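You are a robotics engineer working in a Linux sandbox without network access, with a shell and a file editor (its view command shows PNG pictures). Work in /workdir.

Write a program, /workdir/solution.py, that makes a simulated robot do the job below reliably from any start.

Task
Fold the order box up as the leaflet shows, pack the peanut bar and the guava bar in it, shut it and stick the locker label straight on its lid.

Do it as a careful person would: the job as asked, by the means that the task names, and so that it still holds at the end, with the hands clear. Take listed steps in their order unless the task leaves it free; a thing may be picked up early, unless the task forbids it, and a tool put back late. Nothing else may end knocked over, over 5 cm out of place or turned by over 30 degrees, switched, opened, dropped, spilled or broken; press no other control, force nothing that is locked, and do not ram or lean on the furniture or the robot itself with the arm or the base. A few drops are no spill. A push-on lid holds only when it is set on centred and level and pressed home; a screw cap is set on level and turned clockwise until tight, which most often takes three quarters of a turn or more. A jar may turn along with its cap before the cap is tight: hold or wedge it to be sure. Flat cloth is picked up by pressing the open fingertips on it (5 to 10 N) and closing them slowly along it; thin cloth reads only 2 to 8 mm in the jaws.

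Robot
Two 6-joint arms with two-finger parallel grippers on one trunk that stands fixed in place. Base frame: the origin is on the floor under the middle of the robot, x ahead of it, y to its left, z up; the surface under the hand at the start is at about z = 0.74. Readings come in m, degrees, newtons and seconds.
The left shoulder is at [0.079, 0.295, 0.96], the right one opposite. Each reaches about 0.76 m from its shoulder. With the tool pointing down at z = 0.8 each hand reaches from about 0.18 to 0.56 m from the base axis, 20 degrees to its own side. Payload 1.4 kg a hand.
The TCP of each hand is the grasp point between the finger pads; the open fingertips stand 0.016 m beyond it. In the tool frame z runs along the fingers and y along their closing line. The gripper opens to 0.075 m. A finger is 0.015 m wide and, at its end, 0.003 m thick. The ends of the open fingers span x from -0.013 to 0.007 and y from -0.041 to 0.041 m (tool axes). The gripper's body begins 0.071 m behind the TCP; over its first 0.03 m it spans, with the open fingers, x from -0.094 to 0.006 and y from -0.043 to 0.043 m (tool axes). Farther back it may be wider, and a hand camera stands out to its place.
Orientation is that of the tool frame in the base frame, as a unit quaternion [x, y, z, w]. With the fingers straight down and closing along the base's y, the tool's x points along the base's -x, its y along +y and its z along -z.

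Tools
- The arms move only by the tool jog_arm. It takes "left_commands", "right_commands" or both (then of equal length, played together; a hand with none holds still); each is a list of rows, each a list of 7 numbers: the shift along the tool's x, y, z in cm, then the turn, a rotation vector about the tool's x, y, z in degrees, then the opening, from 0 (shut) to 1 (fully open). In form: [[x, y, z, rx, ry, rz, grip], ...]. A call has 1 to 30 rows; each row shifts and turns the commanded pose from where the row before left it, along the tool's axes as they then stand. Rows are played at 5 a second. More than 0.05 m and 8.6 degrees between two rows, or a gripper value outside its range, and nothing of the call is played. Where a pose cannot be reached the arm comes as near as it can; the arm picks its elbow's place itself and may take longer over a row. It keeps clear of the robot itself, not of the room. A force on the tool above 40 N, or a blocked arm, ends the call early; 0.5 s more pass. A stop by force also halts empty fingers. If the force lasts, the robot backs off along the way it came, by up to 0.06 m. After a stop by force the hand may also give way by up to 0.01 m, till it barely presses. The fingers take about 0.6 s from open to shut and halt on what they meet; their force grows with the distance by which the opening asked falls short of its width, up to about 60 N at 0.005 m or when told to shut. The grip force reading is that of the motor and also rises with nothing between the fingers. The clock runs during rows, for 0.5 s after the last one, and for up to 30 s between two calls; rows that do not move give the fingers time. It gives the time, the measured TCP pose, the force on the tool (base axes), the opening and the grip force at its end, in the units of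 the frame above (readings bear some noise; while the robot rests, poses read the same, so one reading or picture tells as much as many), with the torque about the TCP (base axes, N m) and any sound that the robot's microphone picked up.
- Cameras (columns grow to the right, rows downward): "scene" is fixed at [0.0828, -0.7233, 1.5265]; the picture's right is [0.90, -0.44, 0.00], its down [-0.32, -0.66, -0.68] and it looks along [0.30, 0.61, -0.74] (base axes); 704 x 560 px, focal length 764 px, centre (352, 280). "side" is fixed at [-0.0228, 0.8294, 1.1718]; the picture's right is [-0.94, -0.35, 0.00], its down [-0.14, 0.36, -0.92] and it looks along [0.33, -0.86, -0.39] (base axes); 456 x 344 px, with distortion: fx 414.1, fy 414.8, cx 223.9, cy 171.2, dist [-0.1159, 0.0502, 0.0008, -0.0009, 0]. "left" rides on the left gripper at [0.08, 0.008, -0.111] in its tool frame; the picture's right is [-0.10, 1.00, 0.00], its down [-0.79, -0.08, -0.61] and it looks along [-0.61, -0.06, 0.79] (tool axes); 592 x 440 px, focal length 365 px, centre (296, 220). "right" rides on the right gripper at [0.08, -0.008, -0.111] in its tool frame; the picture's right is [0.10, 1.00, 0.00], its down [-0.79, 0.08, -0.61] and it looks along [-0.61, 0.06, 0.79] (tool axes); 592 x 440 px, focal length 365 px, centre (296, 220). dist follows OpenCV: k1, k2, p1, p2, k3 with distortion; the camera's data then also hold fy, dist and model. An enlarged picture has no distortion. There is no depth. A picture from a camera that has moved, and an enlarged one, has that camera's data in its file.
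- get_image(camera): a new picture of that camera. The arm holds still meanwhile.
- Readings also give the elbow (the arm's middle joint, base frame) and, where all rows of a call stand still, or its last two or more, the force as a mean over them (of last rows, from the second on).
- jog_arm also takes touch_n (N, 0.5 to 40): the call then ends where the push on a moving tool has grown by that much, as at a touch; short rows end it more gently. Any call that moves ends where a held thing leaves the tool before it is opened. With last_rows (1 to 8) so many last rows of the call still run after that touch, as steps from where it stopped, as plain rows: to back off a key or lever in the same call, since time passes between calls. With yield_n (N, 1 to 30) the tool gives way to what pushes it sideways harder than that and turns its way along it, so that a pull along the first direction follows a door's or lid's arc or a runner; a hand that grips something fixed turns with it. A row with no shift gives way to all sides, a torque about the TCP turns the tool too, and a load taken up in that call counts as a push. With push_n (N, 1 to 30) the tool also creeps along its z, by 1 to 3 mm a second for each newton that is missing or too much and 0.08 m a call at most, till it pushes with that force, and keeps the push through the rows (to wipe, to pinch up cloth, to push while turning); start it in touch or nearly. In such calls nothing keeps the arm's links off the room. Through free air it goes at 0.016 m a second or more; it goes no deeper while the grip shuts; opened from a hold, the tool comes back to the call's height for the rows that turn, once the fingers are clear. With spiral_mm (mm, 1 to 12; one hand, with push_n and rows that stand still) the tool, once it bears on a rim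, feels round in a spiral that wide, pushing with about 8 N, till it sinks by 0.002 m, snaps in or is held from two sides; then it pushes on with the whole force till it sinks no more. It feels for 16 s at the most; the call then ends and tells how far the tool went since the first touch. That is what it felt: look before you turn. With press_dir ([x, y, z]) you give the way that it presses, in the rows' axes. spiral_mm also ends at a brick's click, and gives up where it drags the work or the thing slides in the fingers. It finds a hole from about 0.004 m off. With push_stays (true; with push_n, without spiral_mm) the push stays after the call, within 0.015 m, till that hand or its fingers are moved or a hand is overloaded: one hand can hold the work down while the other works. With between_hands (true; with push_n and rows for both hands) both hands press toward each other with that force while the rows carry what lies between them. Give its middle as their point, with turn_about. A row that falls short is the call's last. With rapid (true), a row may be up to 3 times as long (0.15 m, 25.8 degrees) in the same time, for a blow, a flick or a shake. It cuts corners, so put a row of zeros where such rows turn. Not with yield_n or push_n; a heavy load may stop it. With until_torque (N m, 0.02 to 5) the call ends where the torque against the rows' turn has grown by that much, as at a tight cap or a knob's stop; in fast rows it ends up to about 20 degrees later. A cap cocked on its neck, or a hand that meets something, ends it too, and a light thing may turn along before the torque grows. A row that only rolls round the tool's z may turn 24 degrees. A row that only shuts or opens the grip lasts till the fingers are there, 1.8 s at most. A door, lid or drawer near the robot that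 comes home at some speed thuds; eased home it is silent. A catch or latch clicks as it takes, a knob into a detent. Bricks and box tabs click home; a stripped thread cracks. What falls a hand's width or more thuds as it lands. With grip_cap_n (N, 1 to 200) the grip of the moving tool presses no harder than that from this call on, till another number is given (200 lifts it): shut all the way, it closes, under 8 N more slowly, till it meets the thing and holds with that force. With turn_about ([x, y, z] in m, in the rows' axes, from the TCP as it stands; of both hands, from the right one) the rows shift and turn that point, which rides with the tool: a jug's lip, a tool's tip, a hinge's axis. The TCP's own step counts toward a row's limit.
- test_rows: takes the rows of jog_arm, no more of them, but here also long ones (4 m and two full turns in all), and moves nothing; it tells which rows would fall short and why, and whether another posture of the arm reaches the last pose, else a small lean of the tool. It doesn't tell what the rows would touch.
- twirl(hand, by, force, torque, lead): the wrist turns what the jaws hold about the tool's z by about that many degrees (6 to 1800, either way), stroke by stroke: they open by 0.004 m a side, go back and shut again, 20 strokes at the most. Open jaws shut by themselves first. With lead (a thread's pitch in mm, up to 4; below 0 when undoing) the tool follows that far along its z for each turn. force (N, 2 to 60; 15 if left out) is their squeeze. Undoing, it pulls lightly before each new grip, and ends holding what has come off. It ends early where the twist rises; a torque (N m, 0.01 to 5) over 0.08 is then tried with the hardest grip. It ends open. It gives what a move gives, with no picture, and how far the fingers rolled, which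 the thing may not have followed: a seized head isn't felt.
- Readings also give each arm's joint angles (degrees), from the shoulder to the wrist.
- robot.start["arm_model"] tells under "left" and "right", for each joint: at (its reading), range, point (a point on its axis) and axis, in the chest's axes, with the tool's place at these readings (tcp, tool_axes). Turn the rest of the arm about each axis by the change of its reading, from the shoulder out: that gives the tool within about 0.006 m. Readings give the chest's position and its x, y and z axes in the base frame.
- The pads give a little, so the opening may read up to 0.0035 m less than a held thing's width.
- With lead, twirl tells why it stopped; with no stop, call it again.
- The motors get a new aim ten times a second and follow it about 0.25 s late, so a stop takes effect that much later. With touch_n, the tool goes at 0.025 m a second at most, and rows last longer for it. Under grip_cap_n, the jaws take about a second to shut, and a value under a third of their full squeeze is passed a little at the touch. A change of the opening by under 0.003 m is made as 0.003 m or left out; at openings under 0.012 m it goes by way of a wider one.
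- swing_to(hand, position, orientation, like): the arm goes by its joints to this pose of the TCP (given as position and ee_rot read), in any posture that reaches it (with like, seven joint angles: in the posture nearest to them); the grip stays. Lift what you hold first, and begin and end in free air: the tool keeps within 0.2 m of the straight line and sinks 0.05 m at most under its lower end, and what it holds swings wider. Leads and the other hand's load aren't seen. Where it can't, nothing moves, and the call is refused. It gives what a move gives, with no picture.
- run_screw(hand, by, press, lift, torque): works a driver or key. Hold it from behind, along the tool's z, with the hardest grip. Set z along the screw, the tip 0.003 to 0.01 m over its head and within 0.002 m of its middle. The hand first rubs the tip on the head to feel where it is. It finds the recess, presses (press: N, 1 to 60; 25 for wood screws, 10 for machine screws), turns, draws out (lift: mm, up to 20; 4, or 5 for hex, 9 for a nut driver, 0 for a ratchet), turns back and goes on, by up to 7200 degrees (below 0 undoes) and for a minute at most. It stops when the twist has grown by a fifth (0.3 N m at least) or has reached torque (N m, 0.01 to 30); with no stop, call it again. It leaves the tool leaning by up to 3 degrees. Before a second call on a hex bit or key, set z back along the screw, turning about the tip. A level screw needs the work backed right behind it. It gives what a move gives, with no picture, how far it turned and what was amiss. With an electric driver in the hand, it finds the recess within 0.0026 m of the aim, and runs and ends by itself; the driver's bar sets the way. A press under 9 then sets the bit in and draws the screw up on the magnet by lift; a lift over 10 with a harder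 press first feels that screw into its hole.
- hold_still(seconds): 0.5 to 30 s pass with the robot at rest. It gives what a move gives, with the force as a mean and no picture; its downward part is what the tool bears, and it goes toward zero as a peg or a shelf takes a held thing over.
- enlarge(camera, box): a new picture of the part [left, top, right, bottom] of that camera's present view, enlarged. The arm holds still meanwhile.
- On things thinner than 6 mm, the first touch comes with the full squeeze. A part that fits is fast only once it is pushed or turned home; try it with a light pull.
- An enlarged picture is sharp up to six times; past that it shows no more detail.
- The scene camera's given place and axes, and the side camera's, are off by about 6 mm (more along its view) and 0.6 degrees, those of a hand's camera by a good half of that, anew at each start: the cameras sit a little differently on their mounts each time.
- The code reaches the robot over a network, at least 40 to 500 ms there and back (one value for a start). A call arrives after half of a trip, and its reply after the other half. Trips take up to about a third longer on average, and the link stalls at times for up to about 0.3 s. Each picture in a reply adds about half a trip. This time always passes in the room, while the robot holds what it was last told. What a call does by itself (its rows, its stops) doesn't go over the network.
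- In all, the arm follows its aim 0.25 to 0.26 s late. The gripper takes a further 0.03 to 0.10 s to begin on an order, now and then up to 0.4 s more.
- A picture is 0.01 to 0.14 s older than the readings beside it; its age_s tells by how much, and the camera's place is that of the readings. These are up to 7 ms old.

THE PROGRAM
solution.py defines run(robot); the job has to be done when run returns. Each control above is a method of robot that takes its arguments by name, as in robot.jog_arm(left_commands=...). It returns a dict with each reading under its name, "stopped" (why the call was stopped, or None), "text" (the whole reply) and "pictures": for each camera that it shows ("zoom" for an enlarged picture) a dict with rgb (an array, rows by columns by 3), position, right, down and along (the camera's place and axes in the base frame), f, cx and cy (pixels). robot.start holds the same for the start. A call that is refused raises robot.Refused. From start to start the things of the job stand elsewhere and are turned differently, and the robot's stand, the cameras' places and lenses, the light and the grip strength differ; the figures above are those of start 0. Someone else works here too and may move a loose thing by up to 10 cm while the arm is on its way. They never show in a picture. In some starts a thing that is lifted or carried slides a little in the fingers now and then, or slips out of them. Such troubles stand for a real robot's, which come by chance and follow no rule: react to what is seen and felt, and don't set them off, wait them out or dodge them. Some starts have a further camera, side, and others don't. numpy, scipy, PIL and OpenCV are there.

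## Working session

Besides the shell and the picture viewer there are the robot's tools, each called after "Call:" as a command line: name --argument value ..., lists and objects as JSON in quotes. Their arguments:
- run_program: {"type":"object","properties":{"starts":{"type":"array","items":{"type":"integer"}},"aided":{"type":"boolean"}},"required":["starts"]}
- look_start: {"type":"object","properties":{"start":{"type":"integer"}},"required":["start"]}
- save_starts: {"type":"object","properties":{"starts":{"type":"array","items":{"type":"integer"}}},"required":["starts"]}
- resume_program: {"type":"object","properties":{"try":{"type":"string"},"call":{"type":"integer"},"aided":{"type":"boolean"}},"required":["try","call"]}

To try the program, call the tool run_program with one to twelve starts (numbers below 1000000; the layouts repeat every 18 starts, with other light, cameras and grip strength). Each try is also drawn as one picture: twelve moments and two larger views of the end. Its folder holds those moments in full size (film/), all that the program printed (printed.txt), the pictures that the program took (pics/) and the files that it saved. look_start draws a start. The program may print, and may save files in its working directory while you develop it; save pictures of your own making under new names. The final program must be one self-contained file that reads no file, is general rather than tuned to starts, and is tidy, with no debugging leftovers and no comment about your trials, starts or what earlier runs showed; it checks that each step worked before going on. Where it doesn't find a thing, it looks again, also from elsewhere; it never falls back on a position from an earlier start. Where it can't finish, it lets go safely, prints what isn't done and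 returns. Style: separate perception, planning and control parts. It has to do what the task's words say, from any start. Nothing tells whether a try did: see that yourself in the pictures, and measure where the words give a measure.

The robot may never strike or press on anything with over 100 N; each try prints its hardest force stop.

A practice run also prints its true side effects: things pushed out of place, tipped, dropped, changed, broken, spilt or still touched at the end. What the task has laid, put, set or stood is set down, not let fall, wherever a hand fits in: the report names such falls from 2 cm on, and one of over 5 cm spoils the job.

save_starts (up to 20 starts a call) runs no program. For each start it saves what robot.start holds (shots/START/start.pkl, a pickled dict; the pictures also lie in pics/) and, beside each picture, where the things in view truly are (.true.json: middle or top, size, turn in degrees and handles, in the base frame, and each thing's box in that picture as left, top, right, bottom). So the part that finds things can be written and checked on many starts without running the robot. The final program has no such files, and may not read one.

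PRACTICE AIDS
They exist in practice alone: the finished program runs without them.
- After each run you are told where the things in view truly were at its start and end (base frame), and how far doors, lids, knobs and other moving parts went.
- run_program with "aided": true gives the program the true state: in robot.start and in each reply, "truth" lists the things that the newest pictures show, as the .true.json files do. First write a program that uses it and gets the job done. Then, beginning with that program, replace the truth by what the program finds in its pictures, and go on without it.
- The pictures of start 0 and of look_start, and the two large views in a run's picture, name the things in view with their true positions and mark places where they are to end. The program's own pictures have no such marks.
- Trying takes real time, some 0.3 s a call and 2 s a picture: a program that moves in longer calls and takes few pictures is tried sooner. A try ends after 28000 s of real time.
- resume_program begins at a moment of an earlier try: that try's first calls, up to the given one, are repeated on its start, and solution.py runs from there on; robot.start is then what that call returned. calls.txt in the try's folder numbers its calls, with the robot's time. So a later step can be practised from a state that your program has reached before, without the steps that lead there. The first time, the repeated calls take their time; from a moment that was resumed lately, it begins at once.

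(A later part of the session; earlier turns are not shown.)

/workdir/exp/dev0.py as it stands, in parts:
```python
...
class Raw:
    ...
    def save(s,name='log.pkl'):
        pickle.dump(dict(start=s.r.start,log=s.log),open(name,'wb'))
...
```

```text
truly, parts that move: order box tuck flap turns from 90 (shut) to 0 (open) degrees: -0 at the start, -0 to 133.2 on the way, 88.3 at the end; order box right lid wing turns from 90 (shut) to 0 (open) degrees: 0 at the start, 0 to 160.4 on the way, 95.8 at the end; order box lid turns from 90 (shut) to 0 (open) degrees: -0 at the start, -4 to 91.3 on the way, 91.2 at the end; order box right back ear turns from 90 (shut) to 0 (open) degrees: 0 at the start, -32.5 to 152.7 on the way, 89.5 at the end; order box left lid wing turns from 90 (shut) to 0 (open) degrees: 0 at the start, 0 to 157.7 on the way, 93.7 at the end; order box back wall turns from 90 (shut) to 0 (open) degrees: -0 at the start, -0 to 149.1 on the way, 91.2 at the end; order box left back ear turns from 90 (shut) to 0 (open) degrees: 0 at the start, -32.5 to 149.3 on the way, 89.5 at the end; order box right outer wall turns from 90 (shut) to 0 (open) degrees: -0 at the start, -0 to 90.4 on the way, 89.5 at the end

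start 183: the program ran to its end; ended at 1347 s after 828 calls; force stops 0; side effects: none; picture: runs/125_start183/film.png
truly, at the start (base frame, m): order box middle [0.367, 0.088, 0.741], turned -108.0 degrees; peanut bar middle [0.354, 0.493, 0.748], turned 53.0 degrees; order box inside top [0.371, 0.087, 0.743], turned -108.0 degrees; guava bar middle [0.563, 0.324, 0.748], turned -10.0 degrees; locker label middle [0.464, -0.288, 0.815], turned -52.0 degrees; order box right front ear middle [0.252, 0.004, 0.741], turned to -0.0 degrees (shut 90.0, open 0.0); order box right outer wall middle [0.33, -0.029, 0.741], turned to -0.0 degrees (shut 90.0, open 0.0); order box right wall top middle [0.32, -0.06, 0.741], turned to 0.0 degrees (shut 90.0, open 0.0); order box right inner wall middle [0.31, -0.09, 0.741], turned to 0.0 degrees (shut 90.0, open 0.0); order box front wall middle [0.286, 0.114, 0.741], turned to 0.0 degrees (shut 90.0, open 0.0); order box right back ear middle [0.412, -0.047, 0.741], turned to 0.0 degrees (shut 90.0, open 0.0); order box left front ear middle [0.322, 0.223, 0.741], turned to -0.0 degrees (shut 90.0, open 0.0); order box left wall top middle [0.415, 0.235, 0.741], turned to 0.0 degrees (shut 90.0, open 0.0); order box left inner wall middle [0.424, 0.265, 0.741], turned to 0.0 degrees (shut 90.0, open 0.0); order box left outer wall middle [0.405, 0.204, 0.741], turned to -0.0 degrees (shut 90.0, open 0.0); order box back wall middle [0.449, 0.062, 0.741], turned to -0.0 degrees (shut 90.0, open 0.0)
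truly, at the end (base frame, m): order box middle [0.381, 0.071, 0.741], turned -60.0 degrees; peanut bar middle [0.4, 0.045, 0.751], turned 120.0 degrees; order box inside top [0.384, 0.073, 0.743], turned -60.0 degrees; guava bar middle [0.367, 0.098, 0.751], turned -61.0 degrees; locker label middle [0.381, 0.069, 0.799], turned -61.0 degrees; label feeder middle [0.511, -0.251, 0.777], turned -52.0 degrees; order box left wall top middle [0.336, 0.149, 0.8], turned to 88.8 degrees (shut 90.0, open 0.0); order box left back ear middle [0.362, 0.164, 0.769], turned to 89.5 degrees (shut 90.0, open 0.0); order box left outer wall middle [0.334, 0.152, 0.771], turned to 89.5 degrees (shut 90.0, open 0.0); order box left inner wall middle [0.337, 0.146, 0.771], turned to 90.5 degrees (shut 90.0, open 0.0); order box left lid wing middle [0.341, 0.14, 0.776], turned to 96.7 degrees (shut 90.0, open 0.0); order box left front ear middle [0.308, 0.133, 0.769], turned to 89.5 degrees (shut 90.0, open 0.0); order box right wall top middle [0.425, -0.008, 0.799], turned to 90.7 degrees (shut 90.0, open 0.0); order box right front ear middle [0.398, -0.023, 0.769], turned to 89.5 degrees (shut 90.0, open 0.0); order box back wall middle [0.429, 0.099, 0.771], turned to 91.2 degrees (shut 90.0, open 0.0); order box right outer wall middle [0.427, -0.01, 0.771], turned to 89.5 degrees (shut 90.0, open 0.0)
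truly, parts that move: order box right front ear turns from 90 (shut) to 0 (open) degrees: -0 at the start, -30.3 to 154.2 on the way, 89.5 at the end; order box right outer wall turns from 90 (shut) to 0 (open) degrees: -0 at the start, -0 to 90.5 on the way, 89.5 at the end; order box right wall top turns from 90 (shut) to 0 (open) degrees: 0 at the start, 0 to 98.8 on the way, 90.7 at the end; order box right inner wall turns from 90 (shut) to 0 (open) degrees: 0 at the start, 0 to 108.8 on the way, 88.6 at the end; order box front wall turns from 90 (shut) to 0 (open) degrees: 0 at the start, 0 to 147.4 on the way, 89.3 at the end; order box right back ear turns from 90 (shut) to 0 (open) degrees: 0 at the start, -30.8 to 155.1 on the way, 89.5 at the end; order box left front ear turns from 90 (shut) to 0 (open) degrees: -0 at the start, -30.3 to 154.5 on the way, 89.5 at the end; order box left wall top turns from 90 (shut) to 0 (open) degrees: 0 at the start, -0.3 to 98.8 on the way, 88.8 at the end

start 184: the program ran to its end; ended at 1592 s after 821 calls; force stops 0; side effects: none; picture: runs/125_start184/film.png
truly, at the start (base frame, m): order box middle [0.365, 0.065, 0.741], turned -96.0 degrees; peanut bar middle [0.58, 0.353, 0.748], turned 123.0 degrees; order box inside top [0.369, 0.064, 0.743], turned -96.0 degrees; guava bar middle [0.319, 0.309, 0.748], turned 105.0 degrees; locker label middle [0.524, -0.265, 0.815], turned -123.0 degrees; order box right wall top middle [0.348, -0.089, 0.741], turned to 0.0 degrees (shut 90.0, open 0.0); order box right outer wall middle [0.352, -0.057, 0.741], turned to -0.0 degrees (shut 90.0, open 0.0); order box right front ear middle [0.269, -0.04, 0.741], turned to -0.0 degrees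 (shut 90.0, open 0.0); order box right inner wall middle [0.345, -0.121, 0.741], turned to 0.0 degrees (shut 90.0, open 0.0); order box left front ear middle [0.294, 0.188, 0.741], turned to -0.0 degrees (shut 90.0, open 0.0); order box left wall top middle [0.382, 0.219, 0.741], turned to 0.0 degrees (shut 90.0, open 0.0); order box left inner wall middle [0.386, 0.25, 0.741], turned to 0.0 degrees (shut 90.0, open 0.0); order box left outer wall middle [0.379, 0.186, 0.741], turned to -0.0 degrees (shut 90.0, open 0.0); order box right back ear middle [0.437, -0.059, 0.741], turned to 0.0 degrees (shut 90.0, open 0.0); order box front wall middle [0.281, 0.074, 0.741], turned to 0.0 degrees (shut 90.0, open 0.0); order box left back ear middle [0.461, 0.17, 0.741], turned to 0.0 degrees (shut 90.0, open 0.0)
truly, at the end (base frame, m): order box middle [0.388, 0.033, 0.741], turned -92.0 degrees; peanut bar middle [0.39, 0.001, 0.751], turned 88.0 degrees; order box inside top [0.392, 0.032, 0.743], turned -92.0 degrees; guava bar middle [0.389, 0.066, 0.751], turned 88.0 degrees; locker label middle [0.387, 0.033, 0.799], turned -94.0 degrees; order box left wall top middle [0.391, 0.123, 0.8], turned to 87.7 degrees (shut 90.0, open 0.0); order box right wall top middle [0.385, -0.058, 0.8], turned to 88.3 degrees (shut 90.0, open 0.0); order box right front ear middle [0.353, -0.056, 0.769], turned to 89.5 degrees (shut 90.0, open 0.0); order box left front ear middle [0.359, 0.124, 0.769], turned to 89.5 degrees (shut 90.0, open 0.0); order box left outer wall middle [0.391, 0.126, 0.771], turned to 89.5 degrees (shut 90.0, open 0.0); order box right outer wall middle [0.385, -0.061, 0.771], turned to 89.5 degrees (shut 90.0, open 0.0); order box left inner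 wall middle [0.391, 0.119, 0.771], turned to 91.6 degrees (shut 90.0, open 0.0); order box left lid wing middle [0.391, 0.112, 0.776], turned to 96.4 degrees (shut 90.0, open 0.0); order box right inner wall middle [0.385, -0.054, 0.771], turned to 91.0 degrees (shut 90.0, open 0.0); order box right lid wing middle [0.386, -0.047, 0.776], turned to 95.9 degrees (shut 90.0, open 0.0); order box left back ear middle [0.422, 0.122, 0.769], turned to 89.5 degrees (shut 90.0, open 0.0)
truly, parts that move: order box right wall top turns from 90 (shut) to 0 (open) degrees: 0 at the start, -0.3 to 98 on the way, 88.3 at the end; order box right outer wall turns from 90 (shut) to 0 (open) degrees: -0 at the start, -0 to 90.4 on the way, 89.5 at the end; order box right front ear turns from 90 (shut) to 0 (open) degrees: -0 at the start, -27.9 to 150.2 on the way, 89.5 at the end; order box right inner wall turns from 90 (shut) to 0 (open) degrees: 0 at the start, 0 to 108.6 on the way, 91 at the end; order box left front ear turns from 90 (shut) to 0 (open) degrees: -0 at the start, -27.9 to 157 on the way, 89.5 at the end; order box left wall top turns from 90 (shut) to 0 (open) degrees: 0 at the start, -0.2 to 90.9 on the way, 87.7 at the end; order box left inner wall turns from 90 (shut) to 0 (open) degrees: 0 at the start, 0 to 108.2 on the way, 91.6 at the end; order box left outer wall turns from 90 (shut) to 0 (open) degrees: -0 at the start, -0 to 90.7 on the way, 89.5 at the end

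start 185: the program ran to its end; ended at 1520 s after 811 calls; force stops 0; side effects: none; picture: runs/125_start185/film.png
truly, at the start (base frame, m): order box middle [0.343, 0.112, 0.741], turned -90.0 degrees; peanut bar middle [0.304, 0.381, 0.748], turned -28.0 degrees; order box inside top [0.347, 0.112, 0.743], turned -90.0 degrees; guava bar middle [0.4, 0.425, 0.748], turned -176.0 degrees; locker label middle [0.49, -0.283, 0.815], turned -78.0 degrees; order box right front ear middle [0.259, -0.003, 0.741], turned to -0.0 degrees (shut 90.0, open 0.0); order box right outer wall middle [0.344, -0.01, 0.741], turned to -0.0 degrees (shut 90.0, open 0.0); order box right wall top middle [0.344, -0.043, 0.741], turned to 0.0 degrees (shut 90.0, open 0.0); order box front wall middle [0.257, 0.112, 0.741], turned to 0.0 degrees (shut 90.0, open 0.0); order box right inner wall middle [0.344, -0.074, 0.741], turned to 0.0 degrees (shut 90.0, open 0.0); order box left inner wall middle [0.341, 0.299, 0.741], turned to 0.0 degrees (shut 90.0, open 0.0); order box left wall top middle [0.341, 0.267, 0.741], turned to 0.0 degrees (shut 90.0, open 0.0); order box left outer wall middle [0.342, 0.235, 0.741], turned to -0.0 degrees (shut 90.0, open 0.0); order box right back ear middle [0.428, -0.002, 0.741], turned to 0.0 degrees (shut 90.0, open 0.0); order box left front ear middle [0.258, 0.226, 0.741], turned to -0.0 degrees (shut 90.0, open 0.0); order box back wall middle [0.428, 0.113, 0.741], turned to -0.0 degrees (shut 90.0, open 0.0)
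truly, at the end (base frame, m): order box middle [0.391, 0.067, 0.741], turned -91.0 degrees; peanut bar middle [0.393, 0.036, 0.751], turned -91.0 degrees; order box inside top [0.395, 0.067, 0.743], turned -91.0 degrees; guava bar middle [0.391, 0.1, 0.751], turned 88.0 degrees; locker label middle [0.391, 0.067, 0.799], turned -91.0 degrees; label feeder middle [0.549, -0.271, 0.777], turned -78.0 degrees; order box left wall top middle [0.392, 0.157, 0.799], turned to 90.6 degrees (shut 90.0, open 0.0); order box left front ear middle [0.36, 0.158, 0.769], turned to 89.5 degrees (shut 90.0, open 0.0); order box left outer wall middle [0.392, 0.161, 0.771], turned to 89.5 degrees (shut 90.0, open 0.0); order box left inner wall middle [0.392, 0.154, 0.771], turned to 88.7 degrees (shut 90.0, open 0.0); order box left lid wing middle [0.392, 0.147, 0.776], turned to 95.4 degrees (shut 90.0, open 0.0); order box left back ear middle [0.423, 0.157, 0.769], turned to 89.5 degrees (shut 90.0, open 0.0); order box right wall top middle [0.39, -0.023, 0.8], turned to 89.8 degrees (shut 90.0, open 0.0); order box right outer wall middle [0.39, -0.026, 0.771], turned to 89.5 degrees (shut 90.0, open 0.0); order box right back ear middle [0.421, -0.023, 0.769], turned to 89.5 degrees (shut 90.0, open 0.0); order box right inner wall middle [0.39, -0.019, 0.771], turned to 89.5 degrees (shut 90.0, open 0.0)
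truly, parts that move: order box right front ear turns from 90 (shut) to 0 (open) degrees: -0 at the start, -28.6 to 153.8 on the way, 89.5 at the end; order box right outer wall turns from 90 (shut) to 0 (open) degrees: -0 at the start, -0 to 90.4 on the way, 89.5 at the end; order box right wall top turns from 90 (shut) to 0 (open) degrees: 0 at the start, 0 to 99.3 on the way, 89.8 at the end; order box front wall turns from 90 (shut) to 0 (open) degrees: 0 at the start, 0 to 147.1 on the way, 89.3 at the end; order box right inner wall turns from 90 (shut) to 0 (open) degrees: 0 at the start, 0 to 109.4 on the way, 89.5 at the end; order box left inner wall turns from 90 (shut) to 0 (open) degrees: 0 at the start, 0 to 100.1 on the way, 88.7 at the end; order box left wall top turns from 90 (shut) to 0 (open) degrees: 0 at the start, -0.2 to 98.6 on the way, 90.6 at the end; order box left outer wall turns from 90 (shut) to 0 (open) degrees: -0 at the start, -0 to 90.5 on the way, 89.5 at the end

start 186: the program ran to its end; ended at 1434 s after 871 calls; force stops 1, the hardest at 40 N; side effects: none; picture: runs/125_start186/film.png
truly, at the start (base frame, m): order box middle [0.383, 0.064, 0.741], turned -81.0 degrees; peanut bar middle [0.291, 0.34, 0.748], turned -121.0 degrees; order box inside top [0.386, 0.065, 0.743], turned -81.0 degrees; guava bar middle [0.489, 0.389, 0.748], turned 20.0 degrees; locker label middle [0.399, -0.27, 0.815], turned -128.0 degrees; order box right front ear middle [0.317, -0.062, 0.741], turned to -0.0 degrees (shut 90.0, open 0.0); order box front wall middle [0.298, 0.051, 0.741], turned to 0.0 degrees (shut 90.0, open 0.0); order box left inner wall middle [0.354, 0.249, 0.741], turned to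 0.0 degrees (shut 90.0, open 0.0); order box right outer wall middle [0.401, -0.057, 0.741], turned to -0.0 degrees (shut 90.0, open 0.0); order box left wall top middle [0.359, 0.217, 0.741], turned to 0.0 degrees (shut 90.0, open 0.0); order box right wall top middle [0.406, -0.089, 0.741], turned to 0.0 degrees (shut 90.0, open 0.0); order box left front ear middle [0.282, 0.165, 0.741], turned to -0.0 degrees (shut 90.0, open 0.0); order box right inner wall middle [0.411, -0.12, 0.741], turned to 0.0 degrees (shut 90.0, open 0.0); order box left outer wall middle [0.364, 0.185, 0.741], turned to -0.0 degrees (shut 90.0, open 0.0); order box left back ear middle [0.448, 0.19, 0.741], turned to 0.0 degrees (shut 90.0, open 0.0); order box right back ear middle [0.483, -0.037, 0.741], turned to 0.0 degrees (shut 90.0, open 0.0)
truly, at the end (base frame, m): order box middle [0.393, 0.093, 0.741], turned -89.0 degrees; peanut bar middle [0.395, 0.061, 0.751], turned -89.0 degrees; order box inside top [0.397, 0.093, 0.743], turned -89.0 degrees; guava bar middle [0.393, 0.126, 0.751], turned 91.0 degrees; locker label middle [0.393, 0.09, 0.799], turned -90.0 degrees; label feeder middle [0.446, -0.307, 0.777], turned -128.0 degrees; order box left wall top middle [0.391, 0.183, 0.8], turned to 90.0 degrees (shut 90.0, open 0.0); order box left front ear middle [0.359, 0.182, 0.769], turned to 89.5 degrees (shut 90.0, open 0.0); order box left outer wall middle [0.391, 0.186, 0.771], turned to 89.5 degrees (shut 90.0, open 0.0); order box left inner wall middle [0.391, 0.179, 0.771], turned to 89.3 degrees (shut 90.0, open 0.0); order box left lid wing middle [0.392, 0.173, 0.776], turned to 95.0 degrees (shut 90.0, open 0.0); order box left back ear middle [0.422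, 0.184, 0.769], turned to 89.5 degrees (shut 90.0, open 0.0); order box front wall middle [0.336, 0.092, 0.77], turned to 89.3 degrees (shut 90.0, open 0.0); order box lid middle [0.393, 0.093, 0.797], turned to 91.3 degrees (shut 90.0, open 0.0); order box tuck flap middle [0.339, 0.092, 0.769], turned to 88.3 degrees (shut 90.0, open 0.0); order box right wall top middle [0.395, 0.003, 0.8], turned to 89.5 degrees (shut 90.0, open 0.0)
truly, parts that move: order box right front ear turns from 90 (shut) to 0 (open) degrees: -0 at the start, -40.9 to 153.2 on the way, 89.5 at the end; order box front wall turns from 90 (shut) to 0 (open) degrees: 0 at the start, 0 to 149.7 on the way, 89.3 at the end; order box left inner wall turns from 90 (shut) to 0 (open) degrees: 0 at the start, 0 to 99.3 on the way, 89.3 at the end; order box right outer wall turns from 90 (shut) to 0 (open) degrees: -0 at the start, -0 to 90.5 on the way, 89.5 at the end; order box left wall top turns from 90 (shut) to 0 (open) degrees: 0 at the start, -0.3 to 93.7 on the way, 90 at the end; order box right wall top turns from 90 (shut) to 0 (open) degrees: 0 at the start, 0 to 95.2 on the way, 89.5 at the end; order box left front ear turns from 90 (shut) to 0 (open) degrees: -0 at the start, -34.3 to 158.1 on the way, 89.5 at the end; order box right inner wall turns from 90 (shut) to 0 (open) degrees: 0 at the start, 0 to 109.3 on the way, 89.8 at the end

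start 187: the program ran to its end; ended at 1501 s after 815 calls; force stops 1, the hardest at 40 N; side effects: none; picture: runs/125_start187/film.png
truly, at the start (base frame, m): order box middle [0.375, -0.113, 0.741], turned -105.0 degrees; peanut bar middle [0.368, 0.25, 0.748], turned 167.0 degrees; order box inside top [0.379, -0.114, 0.743], turned -105.0 degrees; guava bar middle [0.535, 0.125, 0.748], turned -66.0 degrees; locker label middle [0.565, -0.361, 0.815], turned -119.0 degrees; order box left front ear middle [0.323, 0.019, 0.741], turned to -0.0 degrees (shut 90.0, open 0.0); order box left inner wall middle [0.422, 0.067, 0.741], turned to 0.0 degrees (shut 90.0, open 0.0); order box left wall top middle [0.414, 0.037, 0.741], turned to 0.0 degrees (shut 90.0, open 0.0); order box front wall middle [0.292, -0.091, 0.741], turned to 0.0 degrees (shut 90.0, open 0.0); order box left outer wall middle [0.406, 0.005, 0.741], turned to -0.0 degrees (shut 90.0, open 0.0); order box right front ear middle [0.264, -0.203, 0.741], turned to -0.0 degrees (shut 90.0, open 0.0); order box right outer wall middle [0.344, -0.231, 0.741], turned to -0.0 degrees (shut 90.0, open 0.0); order box right wall top middle [0.335, -0.263, 0.741], turned to 0.0 degrees (shut 90.0, open 0.0); order box right inner wall middle [0.327, -0.294, 0.741], turned to 0.0 degrees (shut 90.0, open 0.0); order box back wall middle [0.458, -0.135, 0.741], turned to -0.0 degrees (shut 90.0, open 0.0); order box right back ear middle [0.427, -0.246, 0.741], turned to 0.0 degrees (shut 90.0, open 0.0)
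truly, at the end (base frame, m): order box middle [0.389, 0.027, 0.741], turned -91.0 degrees; peanut bar middle [0.389, -0.004, 0.751], turned 90.0 degrees; order box inside top [0.393, 0.027, 0.743], turned -91.0 degrees; guava bar middle [0.391, 0.06, 0.751], turned -91.0 degrees; locker label middle [0.385, 0.027, 0.799], turned -93.0 degrees; order box left wall top middle [0.39, 0.117, 0.8], turned to 89.0 degrees (shut 90.0, open 0.0); order box right wall top middle [0.387, -0.063, 0.799], turned to 91.2 degrees (shut 90.0, open 0.0); order box right front ear middle [0.355, -0.063, 0.769], turned to 89.5 degrees (shut 90.0, open 0.0); order box left front ear middle [0.358, 0.117, 0.769], turned to 89.5 degrees (shut 90.0, open 0.0); order box left outer wall middle [0.39, 0.12, 0.771], turned to 89.5 degrees (shut 90.0, open 0.0); order box right outer wall middle [0.387, -0.067, 0.771], turned to 89.5 degrees (shut 90.0, open 0.0); order box left inner wall middle [0.39, 0.113, 0.771], turned to 90.3 degrees (shut 90.0, open 0.0); order box right inner wall middle [0.387, -0.06, 0.771], turned to 88.1 degrees (shut 90.0, open 0.0); order box left lid wing middle [0.39, 0.107, 0.776], turned to 95.5 degrees (shut 90.0, open 0.0); order box right lid wing middle [0.388, -0.053, 0.776], turned to 95.3 degrees (shut 90.0, open 0.0); order box left back ear middle [0.421, 0.116, 0.769], turned to 89.5 degrees (shut 90.0, open 0.0)
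truly, parts that move: order box left front ear turns from 90 (shut) to 0 (open) degrees: -0 at the start, -31 to 150.7 on the way, 89.5 at the end; order box left inner wall turns from 90 (shut) to 0 (open) degrees: 0 at the start, 0 to 109.2 on the way, 90.3 at the end; order box left wall top turns from 90 (shut) to 0 (open) degrees: 0 at the start, -0.2 to 98 on the way, 89 at the end; order box front wall turns from 90 (shut) to 0 (open) degrees: 0 at the start, 0 to 147.4 on the way, 89.3 at the end; order box left outer wall turns from 90 (shut) to 0 (open) degrees: -0 at the start, -0 to 90.4 on the way, 89.5 at the end; order box right front ear turns from 90 (shut) to 0 (open) degrees: -0 at the start, -31 to 158 on the way, 89.5 at the end; order box right outer wall turns from 90 (shut) to 0 (open) degrees: -0 at the start, -0 to 90.5 on the way, 89.5 at the end; order box right wall top turns from 90 (shut) to 0 (open) degrees: 0 at the start, -0.3 to 97 on the way, 91.2 at the end

start 188: the program ran to its end; ended at 1560 s after 913 calls; force stops 1, the hardest at 40 N; side effects: none; picture: runs/125_start188/film.png
truly, at the start (base frame, m): order box middle [0.255, 0.04, 0.741], turned -97.0 degrees; peanut bar middle [0.293, 0.349, 0.748], turned -24.0 degrees; order box inside top [0.259, 0.039, 0.743], turned -97.0 degrees; guava bar middle [0.476, 0.243, 0.748], turned 57.0 degrees; locker label middle [0.448, -0.336, 0.815], turned -70.0 degrees; order box left back ear middle [0.353, 0.143, 0.741], turned to 0.0 degrees (shut 90.0, open 0.0); order box left inner wall middle [0.278, 0.225, 0.741], turned to 0.0 degrees (shut 90.0, open 0.0); order box left wall top middle [0.274, 0.193, 0.741], turned to 0.0 degrees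 (shut 90.0, open 0.0); order box left outer wall middle [0.27, 0.161, 0.741], turned to -0.0 degrees (shut 90.0, open 0.0); order box left lid wing middle [0.437, 0.121, 0.741], turned to 0.0 degrees (shut 90.0, open 0.0); order box right outer wall middle [0.24, -0.082, 0.741], turned to -0.0 degrees (shut 90.0, open 0.0); order box right wall top middle [0.236, -0.114, 0.741], turned to 0.0 degrees (shut 90.0, open 0.0); order box right back ear middle [0.324, -0.085, 0.741], turned to 0.0 degrees (shut 90.0, open 0.0); order box left front ear middle [0.186, 0.164, 0.741], turned to -0.0 degrees (shut 90.0, open 0.0); order box right inner wall middle [0.232, -0.146, 0.741], turned to 0.0 degrees (shut 90.0, open 0.0); order box back wall middle [0.34, 0.029, 0.741], turned to -0.0 degrees (shut 90.0, open 0.0)
truly, at the end (base frame, m): order box middle [0.387, 0.04, 0.741], turned -61.0 degrees; peanut bar middle [0.403, 0.014, 0.751], turned -61.0 degrees; order box inside top [0.39, 0.042, 0.743], turned -61.0 degrees; guava bar middle [0.372, 0.071, 0.751], turned 119.0 degrees; locker label middle [0.391, 0.04, 0.799], turned -61.0 degrees; order box left wall top middle [0.343, 0.119, 0.8], turned to 89.6 degrees (shut 90.0, open 0.0); label feeder middle [0.504, -0.316, 0.777], turned -70.0 degrees; order box left back ear middle [0.37, 0.134, 0.769], turned to 89.5 degrees (shut 90.0, open 0.0); order box left outer wall middle [0.342, 0.122, 0.771], turned to 89.5 degrees (shut 90.0, open 0.0); order box left inner wall middle [0.345, 0.116, 0.771], turned to 89.7 degrees (shut 90.0, open 0.0); order box left lid wing middle [0.349, 0.11, 0.776], turned to 96.3 degrees (shut 90.0, open 0.0); order box right wall top middle [0.431, -0.039, 0.8], turned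 to 90.4 degrees (shut 90.0, open 0.0); order box left front ear middle [0.315, 0.104, 0.769], turned to 89.5 degrees (shut 90.0, open 0.0); order box right outer wall middle [0.432, -0.042, 0.771], turned to 89.5 degrees (shut 90.0, open 0.0); order box right inner wall middle [0.429, -0.035, 0.771], turned to 88.9 degrees (shut 90.0, open 0.0); order box right lid wing middle [0.426, -0.03, 0.776], turned to 93.7 degrees (shut 90.0, open 0.0)
truly, parts that move: order box left back ear turns from 90 (shut) to 0 (open) degrees: 0 at the start, -28.6 to 162.5 on the way, 89.5 at the end; order box left inner wall turns from 90 (shut) to 0 (open) degrees: 0 at the start, 0 to 105.4 on the way, 89.7 at the end; order box left wall top turns from 90 (shut) to 0 (open) degrees: 0 at the start, -0.2 to 96.4 on the way, 89.6 at the end; order box left outer wall turns from 90 (shut) to 0 (open) degrees: -0 at the start, -0 to 90.4 on the way, 89.5 at the end; order box left lid wing turns from 90 (shut) to 0 (open) degrees: 0 at the start, 0 to 161.3 on the way, 96.3 at the end; order box right outer wall turns from 90 (shut) to 0 (open) degrees: -0 at the start, -0 to 90.4 on the way, 89.5 at the end; order box right wall top turns from 90 (shut) to 0 (open) degrees: 0 at the start, -0.2 to 93 on the way, 90.4 at the end; order box right back ear turns from 90 (shut) to 0 (open) degrees: 0 at the start, -28.6 to 150.4 on the way, 89.5 at the end

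start 189: the program ran to its end; ended at 1773 s after 833 calls; force stops 0; side effects: none; picture: runs/125_start189/film.png
truly, at the start (base frame, m): order box middle [0.279, 0.074, 0.741], turned -80.0 degrees; peanut bar middle [0.357, 0.291, 0.748], turned 128.0 degrees; order box inside top [0.283, 0.074, 0.743], turned -80.0 degrees; guava bar middle [0.491, 0.35, 0.748], turned -134.0 degrees; locker label middle [0.355, -0.359, 0.815], turned -107.0 degrees; order box right wall top middle [0.308, -0.079, 0.741], turned to 0.0 degrees (shut 90.0, open 0.0); order box right inner wall middle [0.313, -0.11, 0.741], turned to 0.0 degrees (shut 90.0, open 0.0); order box right outer wall middle [0.302, -0.047, 0.741], turned to -0.0 degrees (shut 90.0, open 0.0); order box right back ear middle [0.383, -0.024, 0.741], turned to 0.0 degrees (shut 90.0, open 0.0); order box right front ear middle [0.218, -0.054, 0.741], turned to -0.0 degrees (shut 90.0, open 0.0); order box left inner wall middle [0.246, 0.257, 0.741], turned to 0.0 degrees (shut 90.0, open 0.0); order box left wall top middle [0.251, 0.226, 0.741], turned to 0.0 degrees (shut 90.0, open 0.0); order box left back ear middle [0.341, 0.202, 0.741], turned to 0.0 degrees (shut 90.0, open 0.0); order box left outer wall middle [0.257, 0.194, 0.741], turned to -0.0 degrees (shut 90.0, open 0.0); order box right lid wing middle [0.466, 0.003, 0.741], turned to 0.0 degrees (shut 90.0, open 0.0); order box back wall middle [0.364, 0.089, 0.741], turned to -0.0 degrees (shut 90.0, open 0.0)
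truly, at the end (base frame, m): order box middle [0.386, 0.035, 0.741], turned -91.0 degrees; peanut bar middle [0.391, 0.002, 0.751], turned 89.0 degrees; order box inside top [0.39, 0.035, 0.743], turned -91.0 degrees; guava bar middle [0.388, 0.068, 0.751], turned -91.0 degrees; locker label middle [0.386, 0.032, 0.799], turned -93.0 degrees; label feeder middle [0.412, -0.376, 0.777], turned -107.0 degrees; order box right wall top middle [0.385, -0.055, 0.799], turned to 90.8 degrees (shut 90.0, open 0.0); order box right outer wall middle [0.385, -0.058, 0.771], turned to 89.5 degrees (shut 90.0, open 0.0); order box right front ear middle [0.353, -0.055, 0.77], turned to 89.5 degrees (shut 90.0, open 0.0); order box right inner wall middle [0.385, -0.051, 0.771], turned to 88.5 degrees (shut 90.0, open 0.0); order box right back ear middle [0.416, -0.055, 0.769], turned to 89.5 degrees (shut 90.0, open 0.0); order box right lid wing middle [0.385, -0.045, 0.776], turned to 96.1 degrees (shut 90.0, open 0.0); order box left wall top middle [0.387, 0.125, 0.8], turned to 89.1 degrees (shut 90.0, open 0.0); order box left front ear middle [0.355, 0.126, 0.77], turned to 89.5 degrees (shut 90.0, open 0.0); order box lid middle [0.386, 0.035, 0.797], turned to 91.2 degrees (shut 90.0, open 0.0); order box left outer wall middle [0.387, 0.129, 0.771], turned to 89.5 degrees (shut 90.0, open 0.0)
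truly, parts that move: order box right wall top turns from 90 (shut) to 0 (open) degrees: 0 at the start, -0.3 to 94.9 on the way, 90.8 at the end; order box right inner wall turns from 90 (shut) to 0 (open) degrees: 0 at the start, 0 to 101 on the way, 88.5 at the end; order box right outer wall turns from 90 (shut) to 0 (open) degrees: -0 at the start, -0 to 90.5 on the way, 89.5 at the end; order box right back ear turns from 90 (shut) to 0 (open) degrees: 0 at the start, -30.1 to 155.2 on the way, 89.5 at the end; order box right front ear turns from 90 (shut) to 0 (open) degrees: -0 at the start, -34.1 to 155.3 on the way, 89.5 at the end; order box left inner wall turns from 90 (shut) to 0 (open) degrees: 0 at the start, 0 to 107.5 on the way, 90.2 at the end; order box left wall top turns from 90 (shut) to 0 (open) degrees: 0 at the start, -0.2 to 96.1 on the way, 89.1 at the end; order box left back ear turns from 90 (shut) to 0 (open) degrees: 0 at the start, -30.1 to 154.1 on the way, 89.5 at the end

start 190: the program ran to its end; ended at 1624 s after 855 calls; force stops 1, the hardest at 40 N; side effects: none; picture: runs/125_start190/film.png
truly, at the start (base frame, m): order box middle [0.33, 0.119, 0.741], turned -85.0 degrees; peanut bar middle [0.372, 0.364, 0.748], turned -136.0 degrees; order box inside top [0.334, 0.12, 0.743], turned -85.0 degrees; guava bar middle [0.349, 0.477, 0.748], turned -62.0 degrees; locker label middle [0.383, -0.28, 0.815], turned -60.0 degrees; order box right front ear middle [0.255, -0.002, 0.742], turned to 0.0 degrees (shut 90.0, open 0.0); order box left inner wall middle [0.314, 0.305, 0.742], turned to 0.0 degrees (shut 90.0, open 0.0); order box right outer wall middle [0.34, -0.003, 0.742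], turned to 0.0 degrees (shut 90.0, open 0.0); order box left wall top middle [0.316, 0.274, 0.742], turned to 0.0 degrees (shut 90.0, open 0.0); order box right wall top middle [0.343, -0.035, 0.742], turned to 0.0 degrees (shut 90.0, open 0.0); order box left outer wall middle [0.319, 0.241, 0.742], turned to -0.0 degrees (shut 90.0, open 0.0); order box right inner wall middle [0.345, -0.067, 0.742], turned to 0.0 degrees (shut 90.0, open 0.0); order box front wall middle [0.245, 0.112, 0.742], turned to 0.0 degrees (shut 90.0, open 0.0); order box left front ear middle [0.236, 0.227, 0.742], turned to -0.0 degrees (shut 90.0, open 0.0); order box left back ear middle [0.404, 0.241, 0.742], turned to 0.0 degrees (shut 90.0, open 0.0); order box right back ear middle [0.423, 0.012, 0.741], turned to 0.0 degrees (shut 90.0, open 0.0)
truly, at the end (base frame, m): order box middle [0.398, 0.112, 0.741], turned -61.0 degrees; peanut bar middle [0.415, 0.084, 0.751], turned -62.0 degrees; order box inside top [0.402, 0.114, 0.743], turned -61.0 degrees; guava bar middle [0.382, 0.141, 0.751], turned -61.0 degrees; locker label middle [0.401, 0.112, 0.799], turned -61.0 degrees; label feeder middle [0.435, -0.249, 0.777], turned -60.0 degrees; order box left wall top middle [0.354, 0.19, 0.8], turned to 89.6 degrees (shut 90.0, open 0.0); order box left front ear middle [0.327, 0.175, 0.769], turned to 89.5 degrees (shut 90.0, open 0.0); order box left outer wall middle [0.353, 0.193, 0.771], turned to 89.5 degrees (shut 90.0, open 0.0); order box left inner wall middle [0.356, 0.187, 0.771], turned to 89.7 degrees (shut 90.0, open 0.0); order box left lid wing middle [0.361, 0.18, 0.776], turned to 100.3 degrees (shut 90.0, open 0.0); order box left back ear middle [0.382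, 0.205, 0.769], turned to 89.5 degrees (shut 90.0, open 0.0); order box lid middle [0.399, 0.112, 0.797], turned to 91.3 degrees (shut 90.0, open 0.0); order box front wall middle [0.349, 0.084, 0.77], turned to 89.3 degrees (shut 90.0, open 0.0); order box tuck flap middle [0.351, 0.085, 0.769], turned to 88.3 degrees (shut 90.0, open 0.0); order box back wall middle [0.447, 0.139, 0.771], turned to 91.1 degrees (shut 90.0, open 0.0)
truly, parts that move: order box right front ear turns from 90 (shut) to 0 (open) degrees: 0 at the start, -41.6 to 151.7 on the way, 89.5 at the end; order box left inner wall turns from 90 (shut) to 0 (open) degrees: 0 at the start, -0.1 to 109.5 on the way, 89.7 at the end; order box right outer wall turns from 90 (shut) to 0 (open) degrees: 0 at the start, 0 to 90.4 on the way, 89.5 at the end; order box left wall top turns from 90 (shut) to 0 (open) degrees: 0 at the start, -0.2 to 98.8 on the way, 89.6 at the end; order box right wall top turns from 90 (shut) to 0 (open) degrees: 0 at the start, 0 to 96.1 on the way, 89.4 at the end; order box left outer wall turns from 90 (shut) to 0 (open) degrees: -0 at the start, -0 to 90.4 on the way, 89.5 at the end; order box right inner wall turns from 90 (shut) to 0 (open) degrees: 0 at the start, 0 to 109.1 on the way, 89.9 at the end; order box front wall turns from 90 (shut) to 0 (open) degrees: 0 at the start, 0 to 149.9 on the way, 89.3 at the end

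start 191: the program ran to its end; ended at 1399 s after 828 calls; force stops 0; side effects: none; picture: runs/125_start191/film.png
truly, at the start (base frame, m): order box middle [0.448, 0.087, 0.741], turned -124.0 degrees; peanut bar middle [0.548, 0.399, 0.748], turned 54.0 degrees; order box inside top [0.452, 0.085, 0.743], turned -124.0 degrees; guava bar middle [0.569, 0.546, 0.748], turned -37.0 degrees; locker label middle [0.376, -0.263, 0.815], turned -78.0 degrees; order box right inner wall middle [0.344, -0.068, 0.741], turned to 0.0 degrees (shut 90.0, open 0.0); order box right wall top middle [0.362, -0.041, 0.741], turned to 0.0 degrees (shut 90.0, open 0.0); order box right front ear middle [0.314, 0.039, 0.741], turned to -0.0 degrees (shut 90.0, open 0.0); order box right outer wall middle [0.38, -0.014, 0.741], turned to -0.0 degrees (shut 90.0, open 0.0); order box right back ear middle [0.454, -0.055, 0.741], turned to 0.0 degrees (shut 90.0, open 0.0); order box front wall middle [0.377, 0.135, 0.741], turned to 0.0 degrees (shut 90.0, open 0.0); label feeder middle [0.435, -0.251, 0.777], turned -78.0 degrees; order box right lid wing middle [0.532, -0.093, 0.741], turned to 0.0 degrees (shut 90.0, open 0.0); order box back wall middle [0.519, 0.04, 0.741], turned to -0.0 degrees (shut 90.0, open 0.0); order box lid middle [0.589, -0.007, 0.741], turned to -0.0 degrees (shut 90.0, open 0.0); order box left front ear middle [0.442, 0.23, 0.741], turned to -0.0 degrees (shut 90.0, open 0.0)
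truly, at the end (base frame, m): order box middle [0.401, 0.106, 0.741], turned -61.0 degrees; peanut bar middle [0.416, 0.079, 0.751], turned 119.0 degrees; order box inside top [0.405, 0.108, 0.743], turned -61.0 degrees; guava bar middle [0.388, 0.137, 0.751], turned -62.0 degrees; locker label middle [0.403, 0.104, 0.799], turned -61.0 degrees; label feeder middle [0.435, -0.251, 0.777], turned -78.0 degrees; order box left wall top middle [0.358, 0.185, 0.8], turned to 87.4 degrees (shut 90.0, open 0.0); order box left front ear middle [0.33, 0.17, 0.769], turned to 89.5 degrees (shut 90.0, open 0.0); order box left outer wall middle [0.357, 0.188, 0.771], turned to 89.5 degrees (shut 90.0, open 0.0); order box left inner wall middle [0.36, 0.182, 0.771], turned to 91.8 degrees (shut 90.0, open 0.0); order box left lid wing middle [0.363, 0.177, 0.776], turned to 93.9 degrees (shut 90.0, open 0.0); order box left back ear middle [0.385, 0.2, 0.769], turned to 89.5 degrees (shut 90.0, open 0.0); order box lid middle [0.402, 0.106, 0.797], turned to 91.2 degrees (shut 90.0, open 0.0); order box front wall middle [0.351, 0.079, 0.77], turned to 89.3 degrees (shut 90.0, open 0.0); order box tuck flap middle [0.354, 0.08, 0.769], turned to 88.3 degrees (shut 90.0, open 0.0); order box right front ear middle [0.417, 0.012, 0.769], turned to 89.5 degrees (shut 90.0, open 0.0)
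truly, parts that move: order box right inner wall turns from 90 (shut) to 0 (open) degrees: 0 at the start, 0 to 109.3 on the way, 89.5 at the end; order box right wall top turns from 90 (shut) to 0 (open) degrees: 0 at the start, 0 to 99.1 on the way, 89.8 at the end; order box right front ear turns from 90 (shut) to 0 (open) degrees: -0 at the start, -41.1 to 149.7 on the way, 89.5 at the end; order box right outer wall turns from 90 (shut) to 0 (open) degrees: -0 at the start, -0 to 90.4 on the way, 89.5 at the end; order box right back ear turns from 90 (shut) to 0 (open) degrees: 0 at the start, -27.8 to 154.5 on the way, 89.5 at the end; order box front wall turns from 90 (shut) to 0 (open) degrees: 0 at the start, 0 to 149.9 on the way, 89.3 at the end; order box right lid wing turns from 90 (shut) to 0 (open) degrees: 0 at the start, 0 to 159.9 on the way, 95.4 at the end; order box back wall turns from 90 (shut) to 0 (open) degrees: -0 at the start, -0 to 147.6 on the way, 91.2 at the end
```

```bash
cd /workdir; for d in runs/125_*; do echo "$d printed: [$(cat $d/printed.txt 2>/dev/null)]"; done; ls runs/125_start180 runs/125_start180/film; head -5 runs/125_start181/calls.txt | cut -c1-250; grep -il "thud" runs/125_*/calls.txt; grep -i "stopped\|left the tool" runs/125_*/calls.txt | cut -c1-260 | head -30
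```

```text
runs/125_start180 printed: []
runs/125_start181 printed: []
runs/125_start182 printed: []
runs/125_start183 printed: []
runs/125_start184 printed: []
runs/125_start185 printed: []
runs/125_start186 printed: []
runs/125_start187 printed: []
runs/125_start188 printed: []
runs/125_start189 printed: []
runs/125_start190 printed: []
runs/125_start191 printed: []
runs/125_start180:
calls.txt
film
film.png
pics
printed.txt
solution.py

runs/125_start180/film:
00_0s.png
01_38s.png
02_75s.png
03_160s.png
04_226s.png
05_320s.png
06_452s.png
07_625s.png
08_816s.png
09_1009s.png
10_1185s.png
11_1326s.png
1 3.6 s jog_arm
2 7.2 s jog_arm
3 7.3 s enlarge
4 8.3 s enlarge
5 8.4 s enlarge
```

View /workdir/runs/125_start188/film.png

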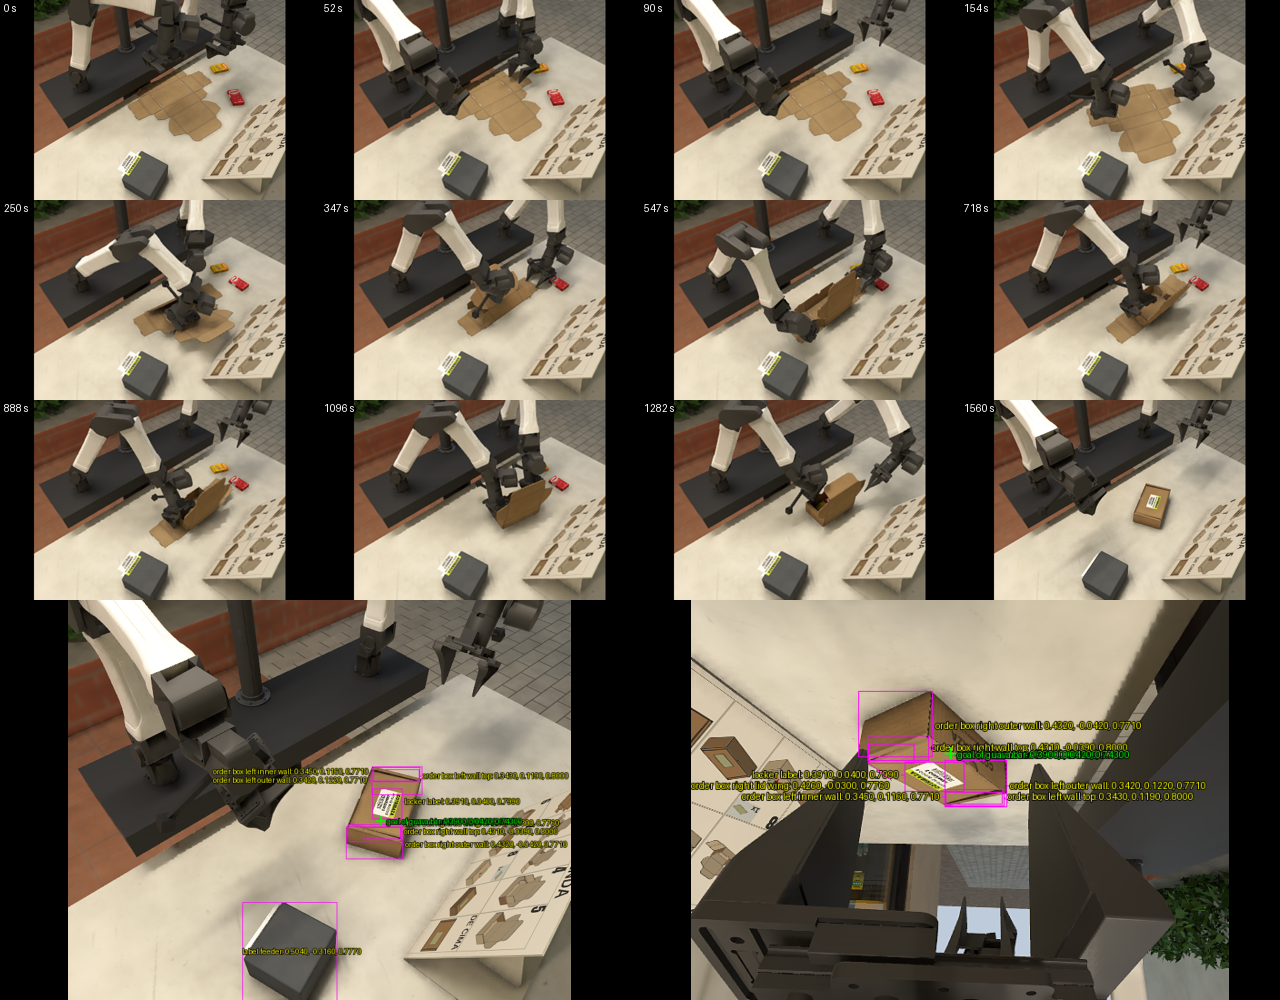

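```bash
cd /workdir && ls runs/125_start180/pics | tail -12; cat > ends.py <<'E'
import sys,glob,os
from PIL import Image,ImageDraw
ds=sorted(glob.glob('runs/%s_start*'%sys.argv[1]))
M=Image.new('RGB',(4*400,((len(ds)+3)//4)*320))
for i,d in enumerate(ds):
    ps=sorted(glob.glob(d+'/pics/*.png')+glob.glob(d+'/pics/*.jpg'),key=lambda p:int(os.path.basename(p).split('_')[0]))
    import json,numpy as np
    s=json.load(open(glob.glob(d+'/pics/000_scene.json')[0]))
    key=[k for k in s if 'pos' in k][0]
    sc=[p for p in ps if os.path.exists(p[:-4]+'.json') and np.allclose(json.load(open(p[:-4]+'.json'))[key],s[key],atol=1e-3)]
    im=Image.open(sc[-2]).convert('RGB'); im.thumbnail((400,320)); ImageDraw.Draw(im).text((4,4),d.split('start')[1],fill=(255,0,0))
    M.paste(im,(400*(i%4),320*(i//4)))
M.save('tmp/ends_%s.png'%sys.argv[1])
E
python3 ends.py 125
```

```text
812_zoom.json
812_zoom.png
813_zoom.json
813_zoom.png
814_zoom.json
814_zoom.png
815_zoom.json
815_zoom.png
816_zoom.json
816_zoom.png
817_zoom.json
817_zoom.png
```

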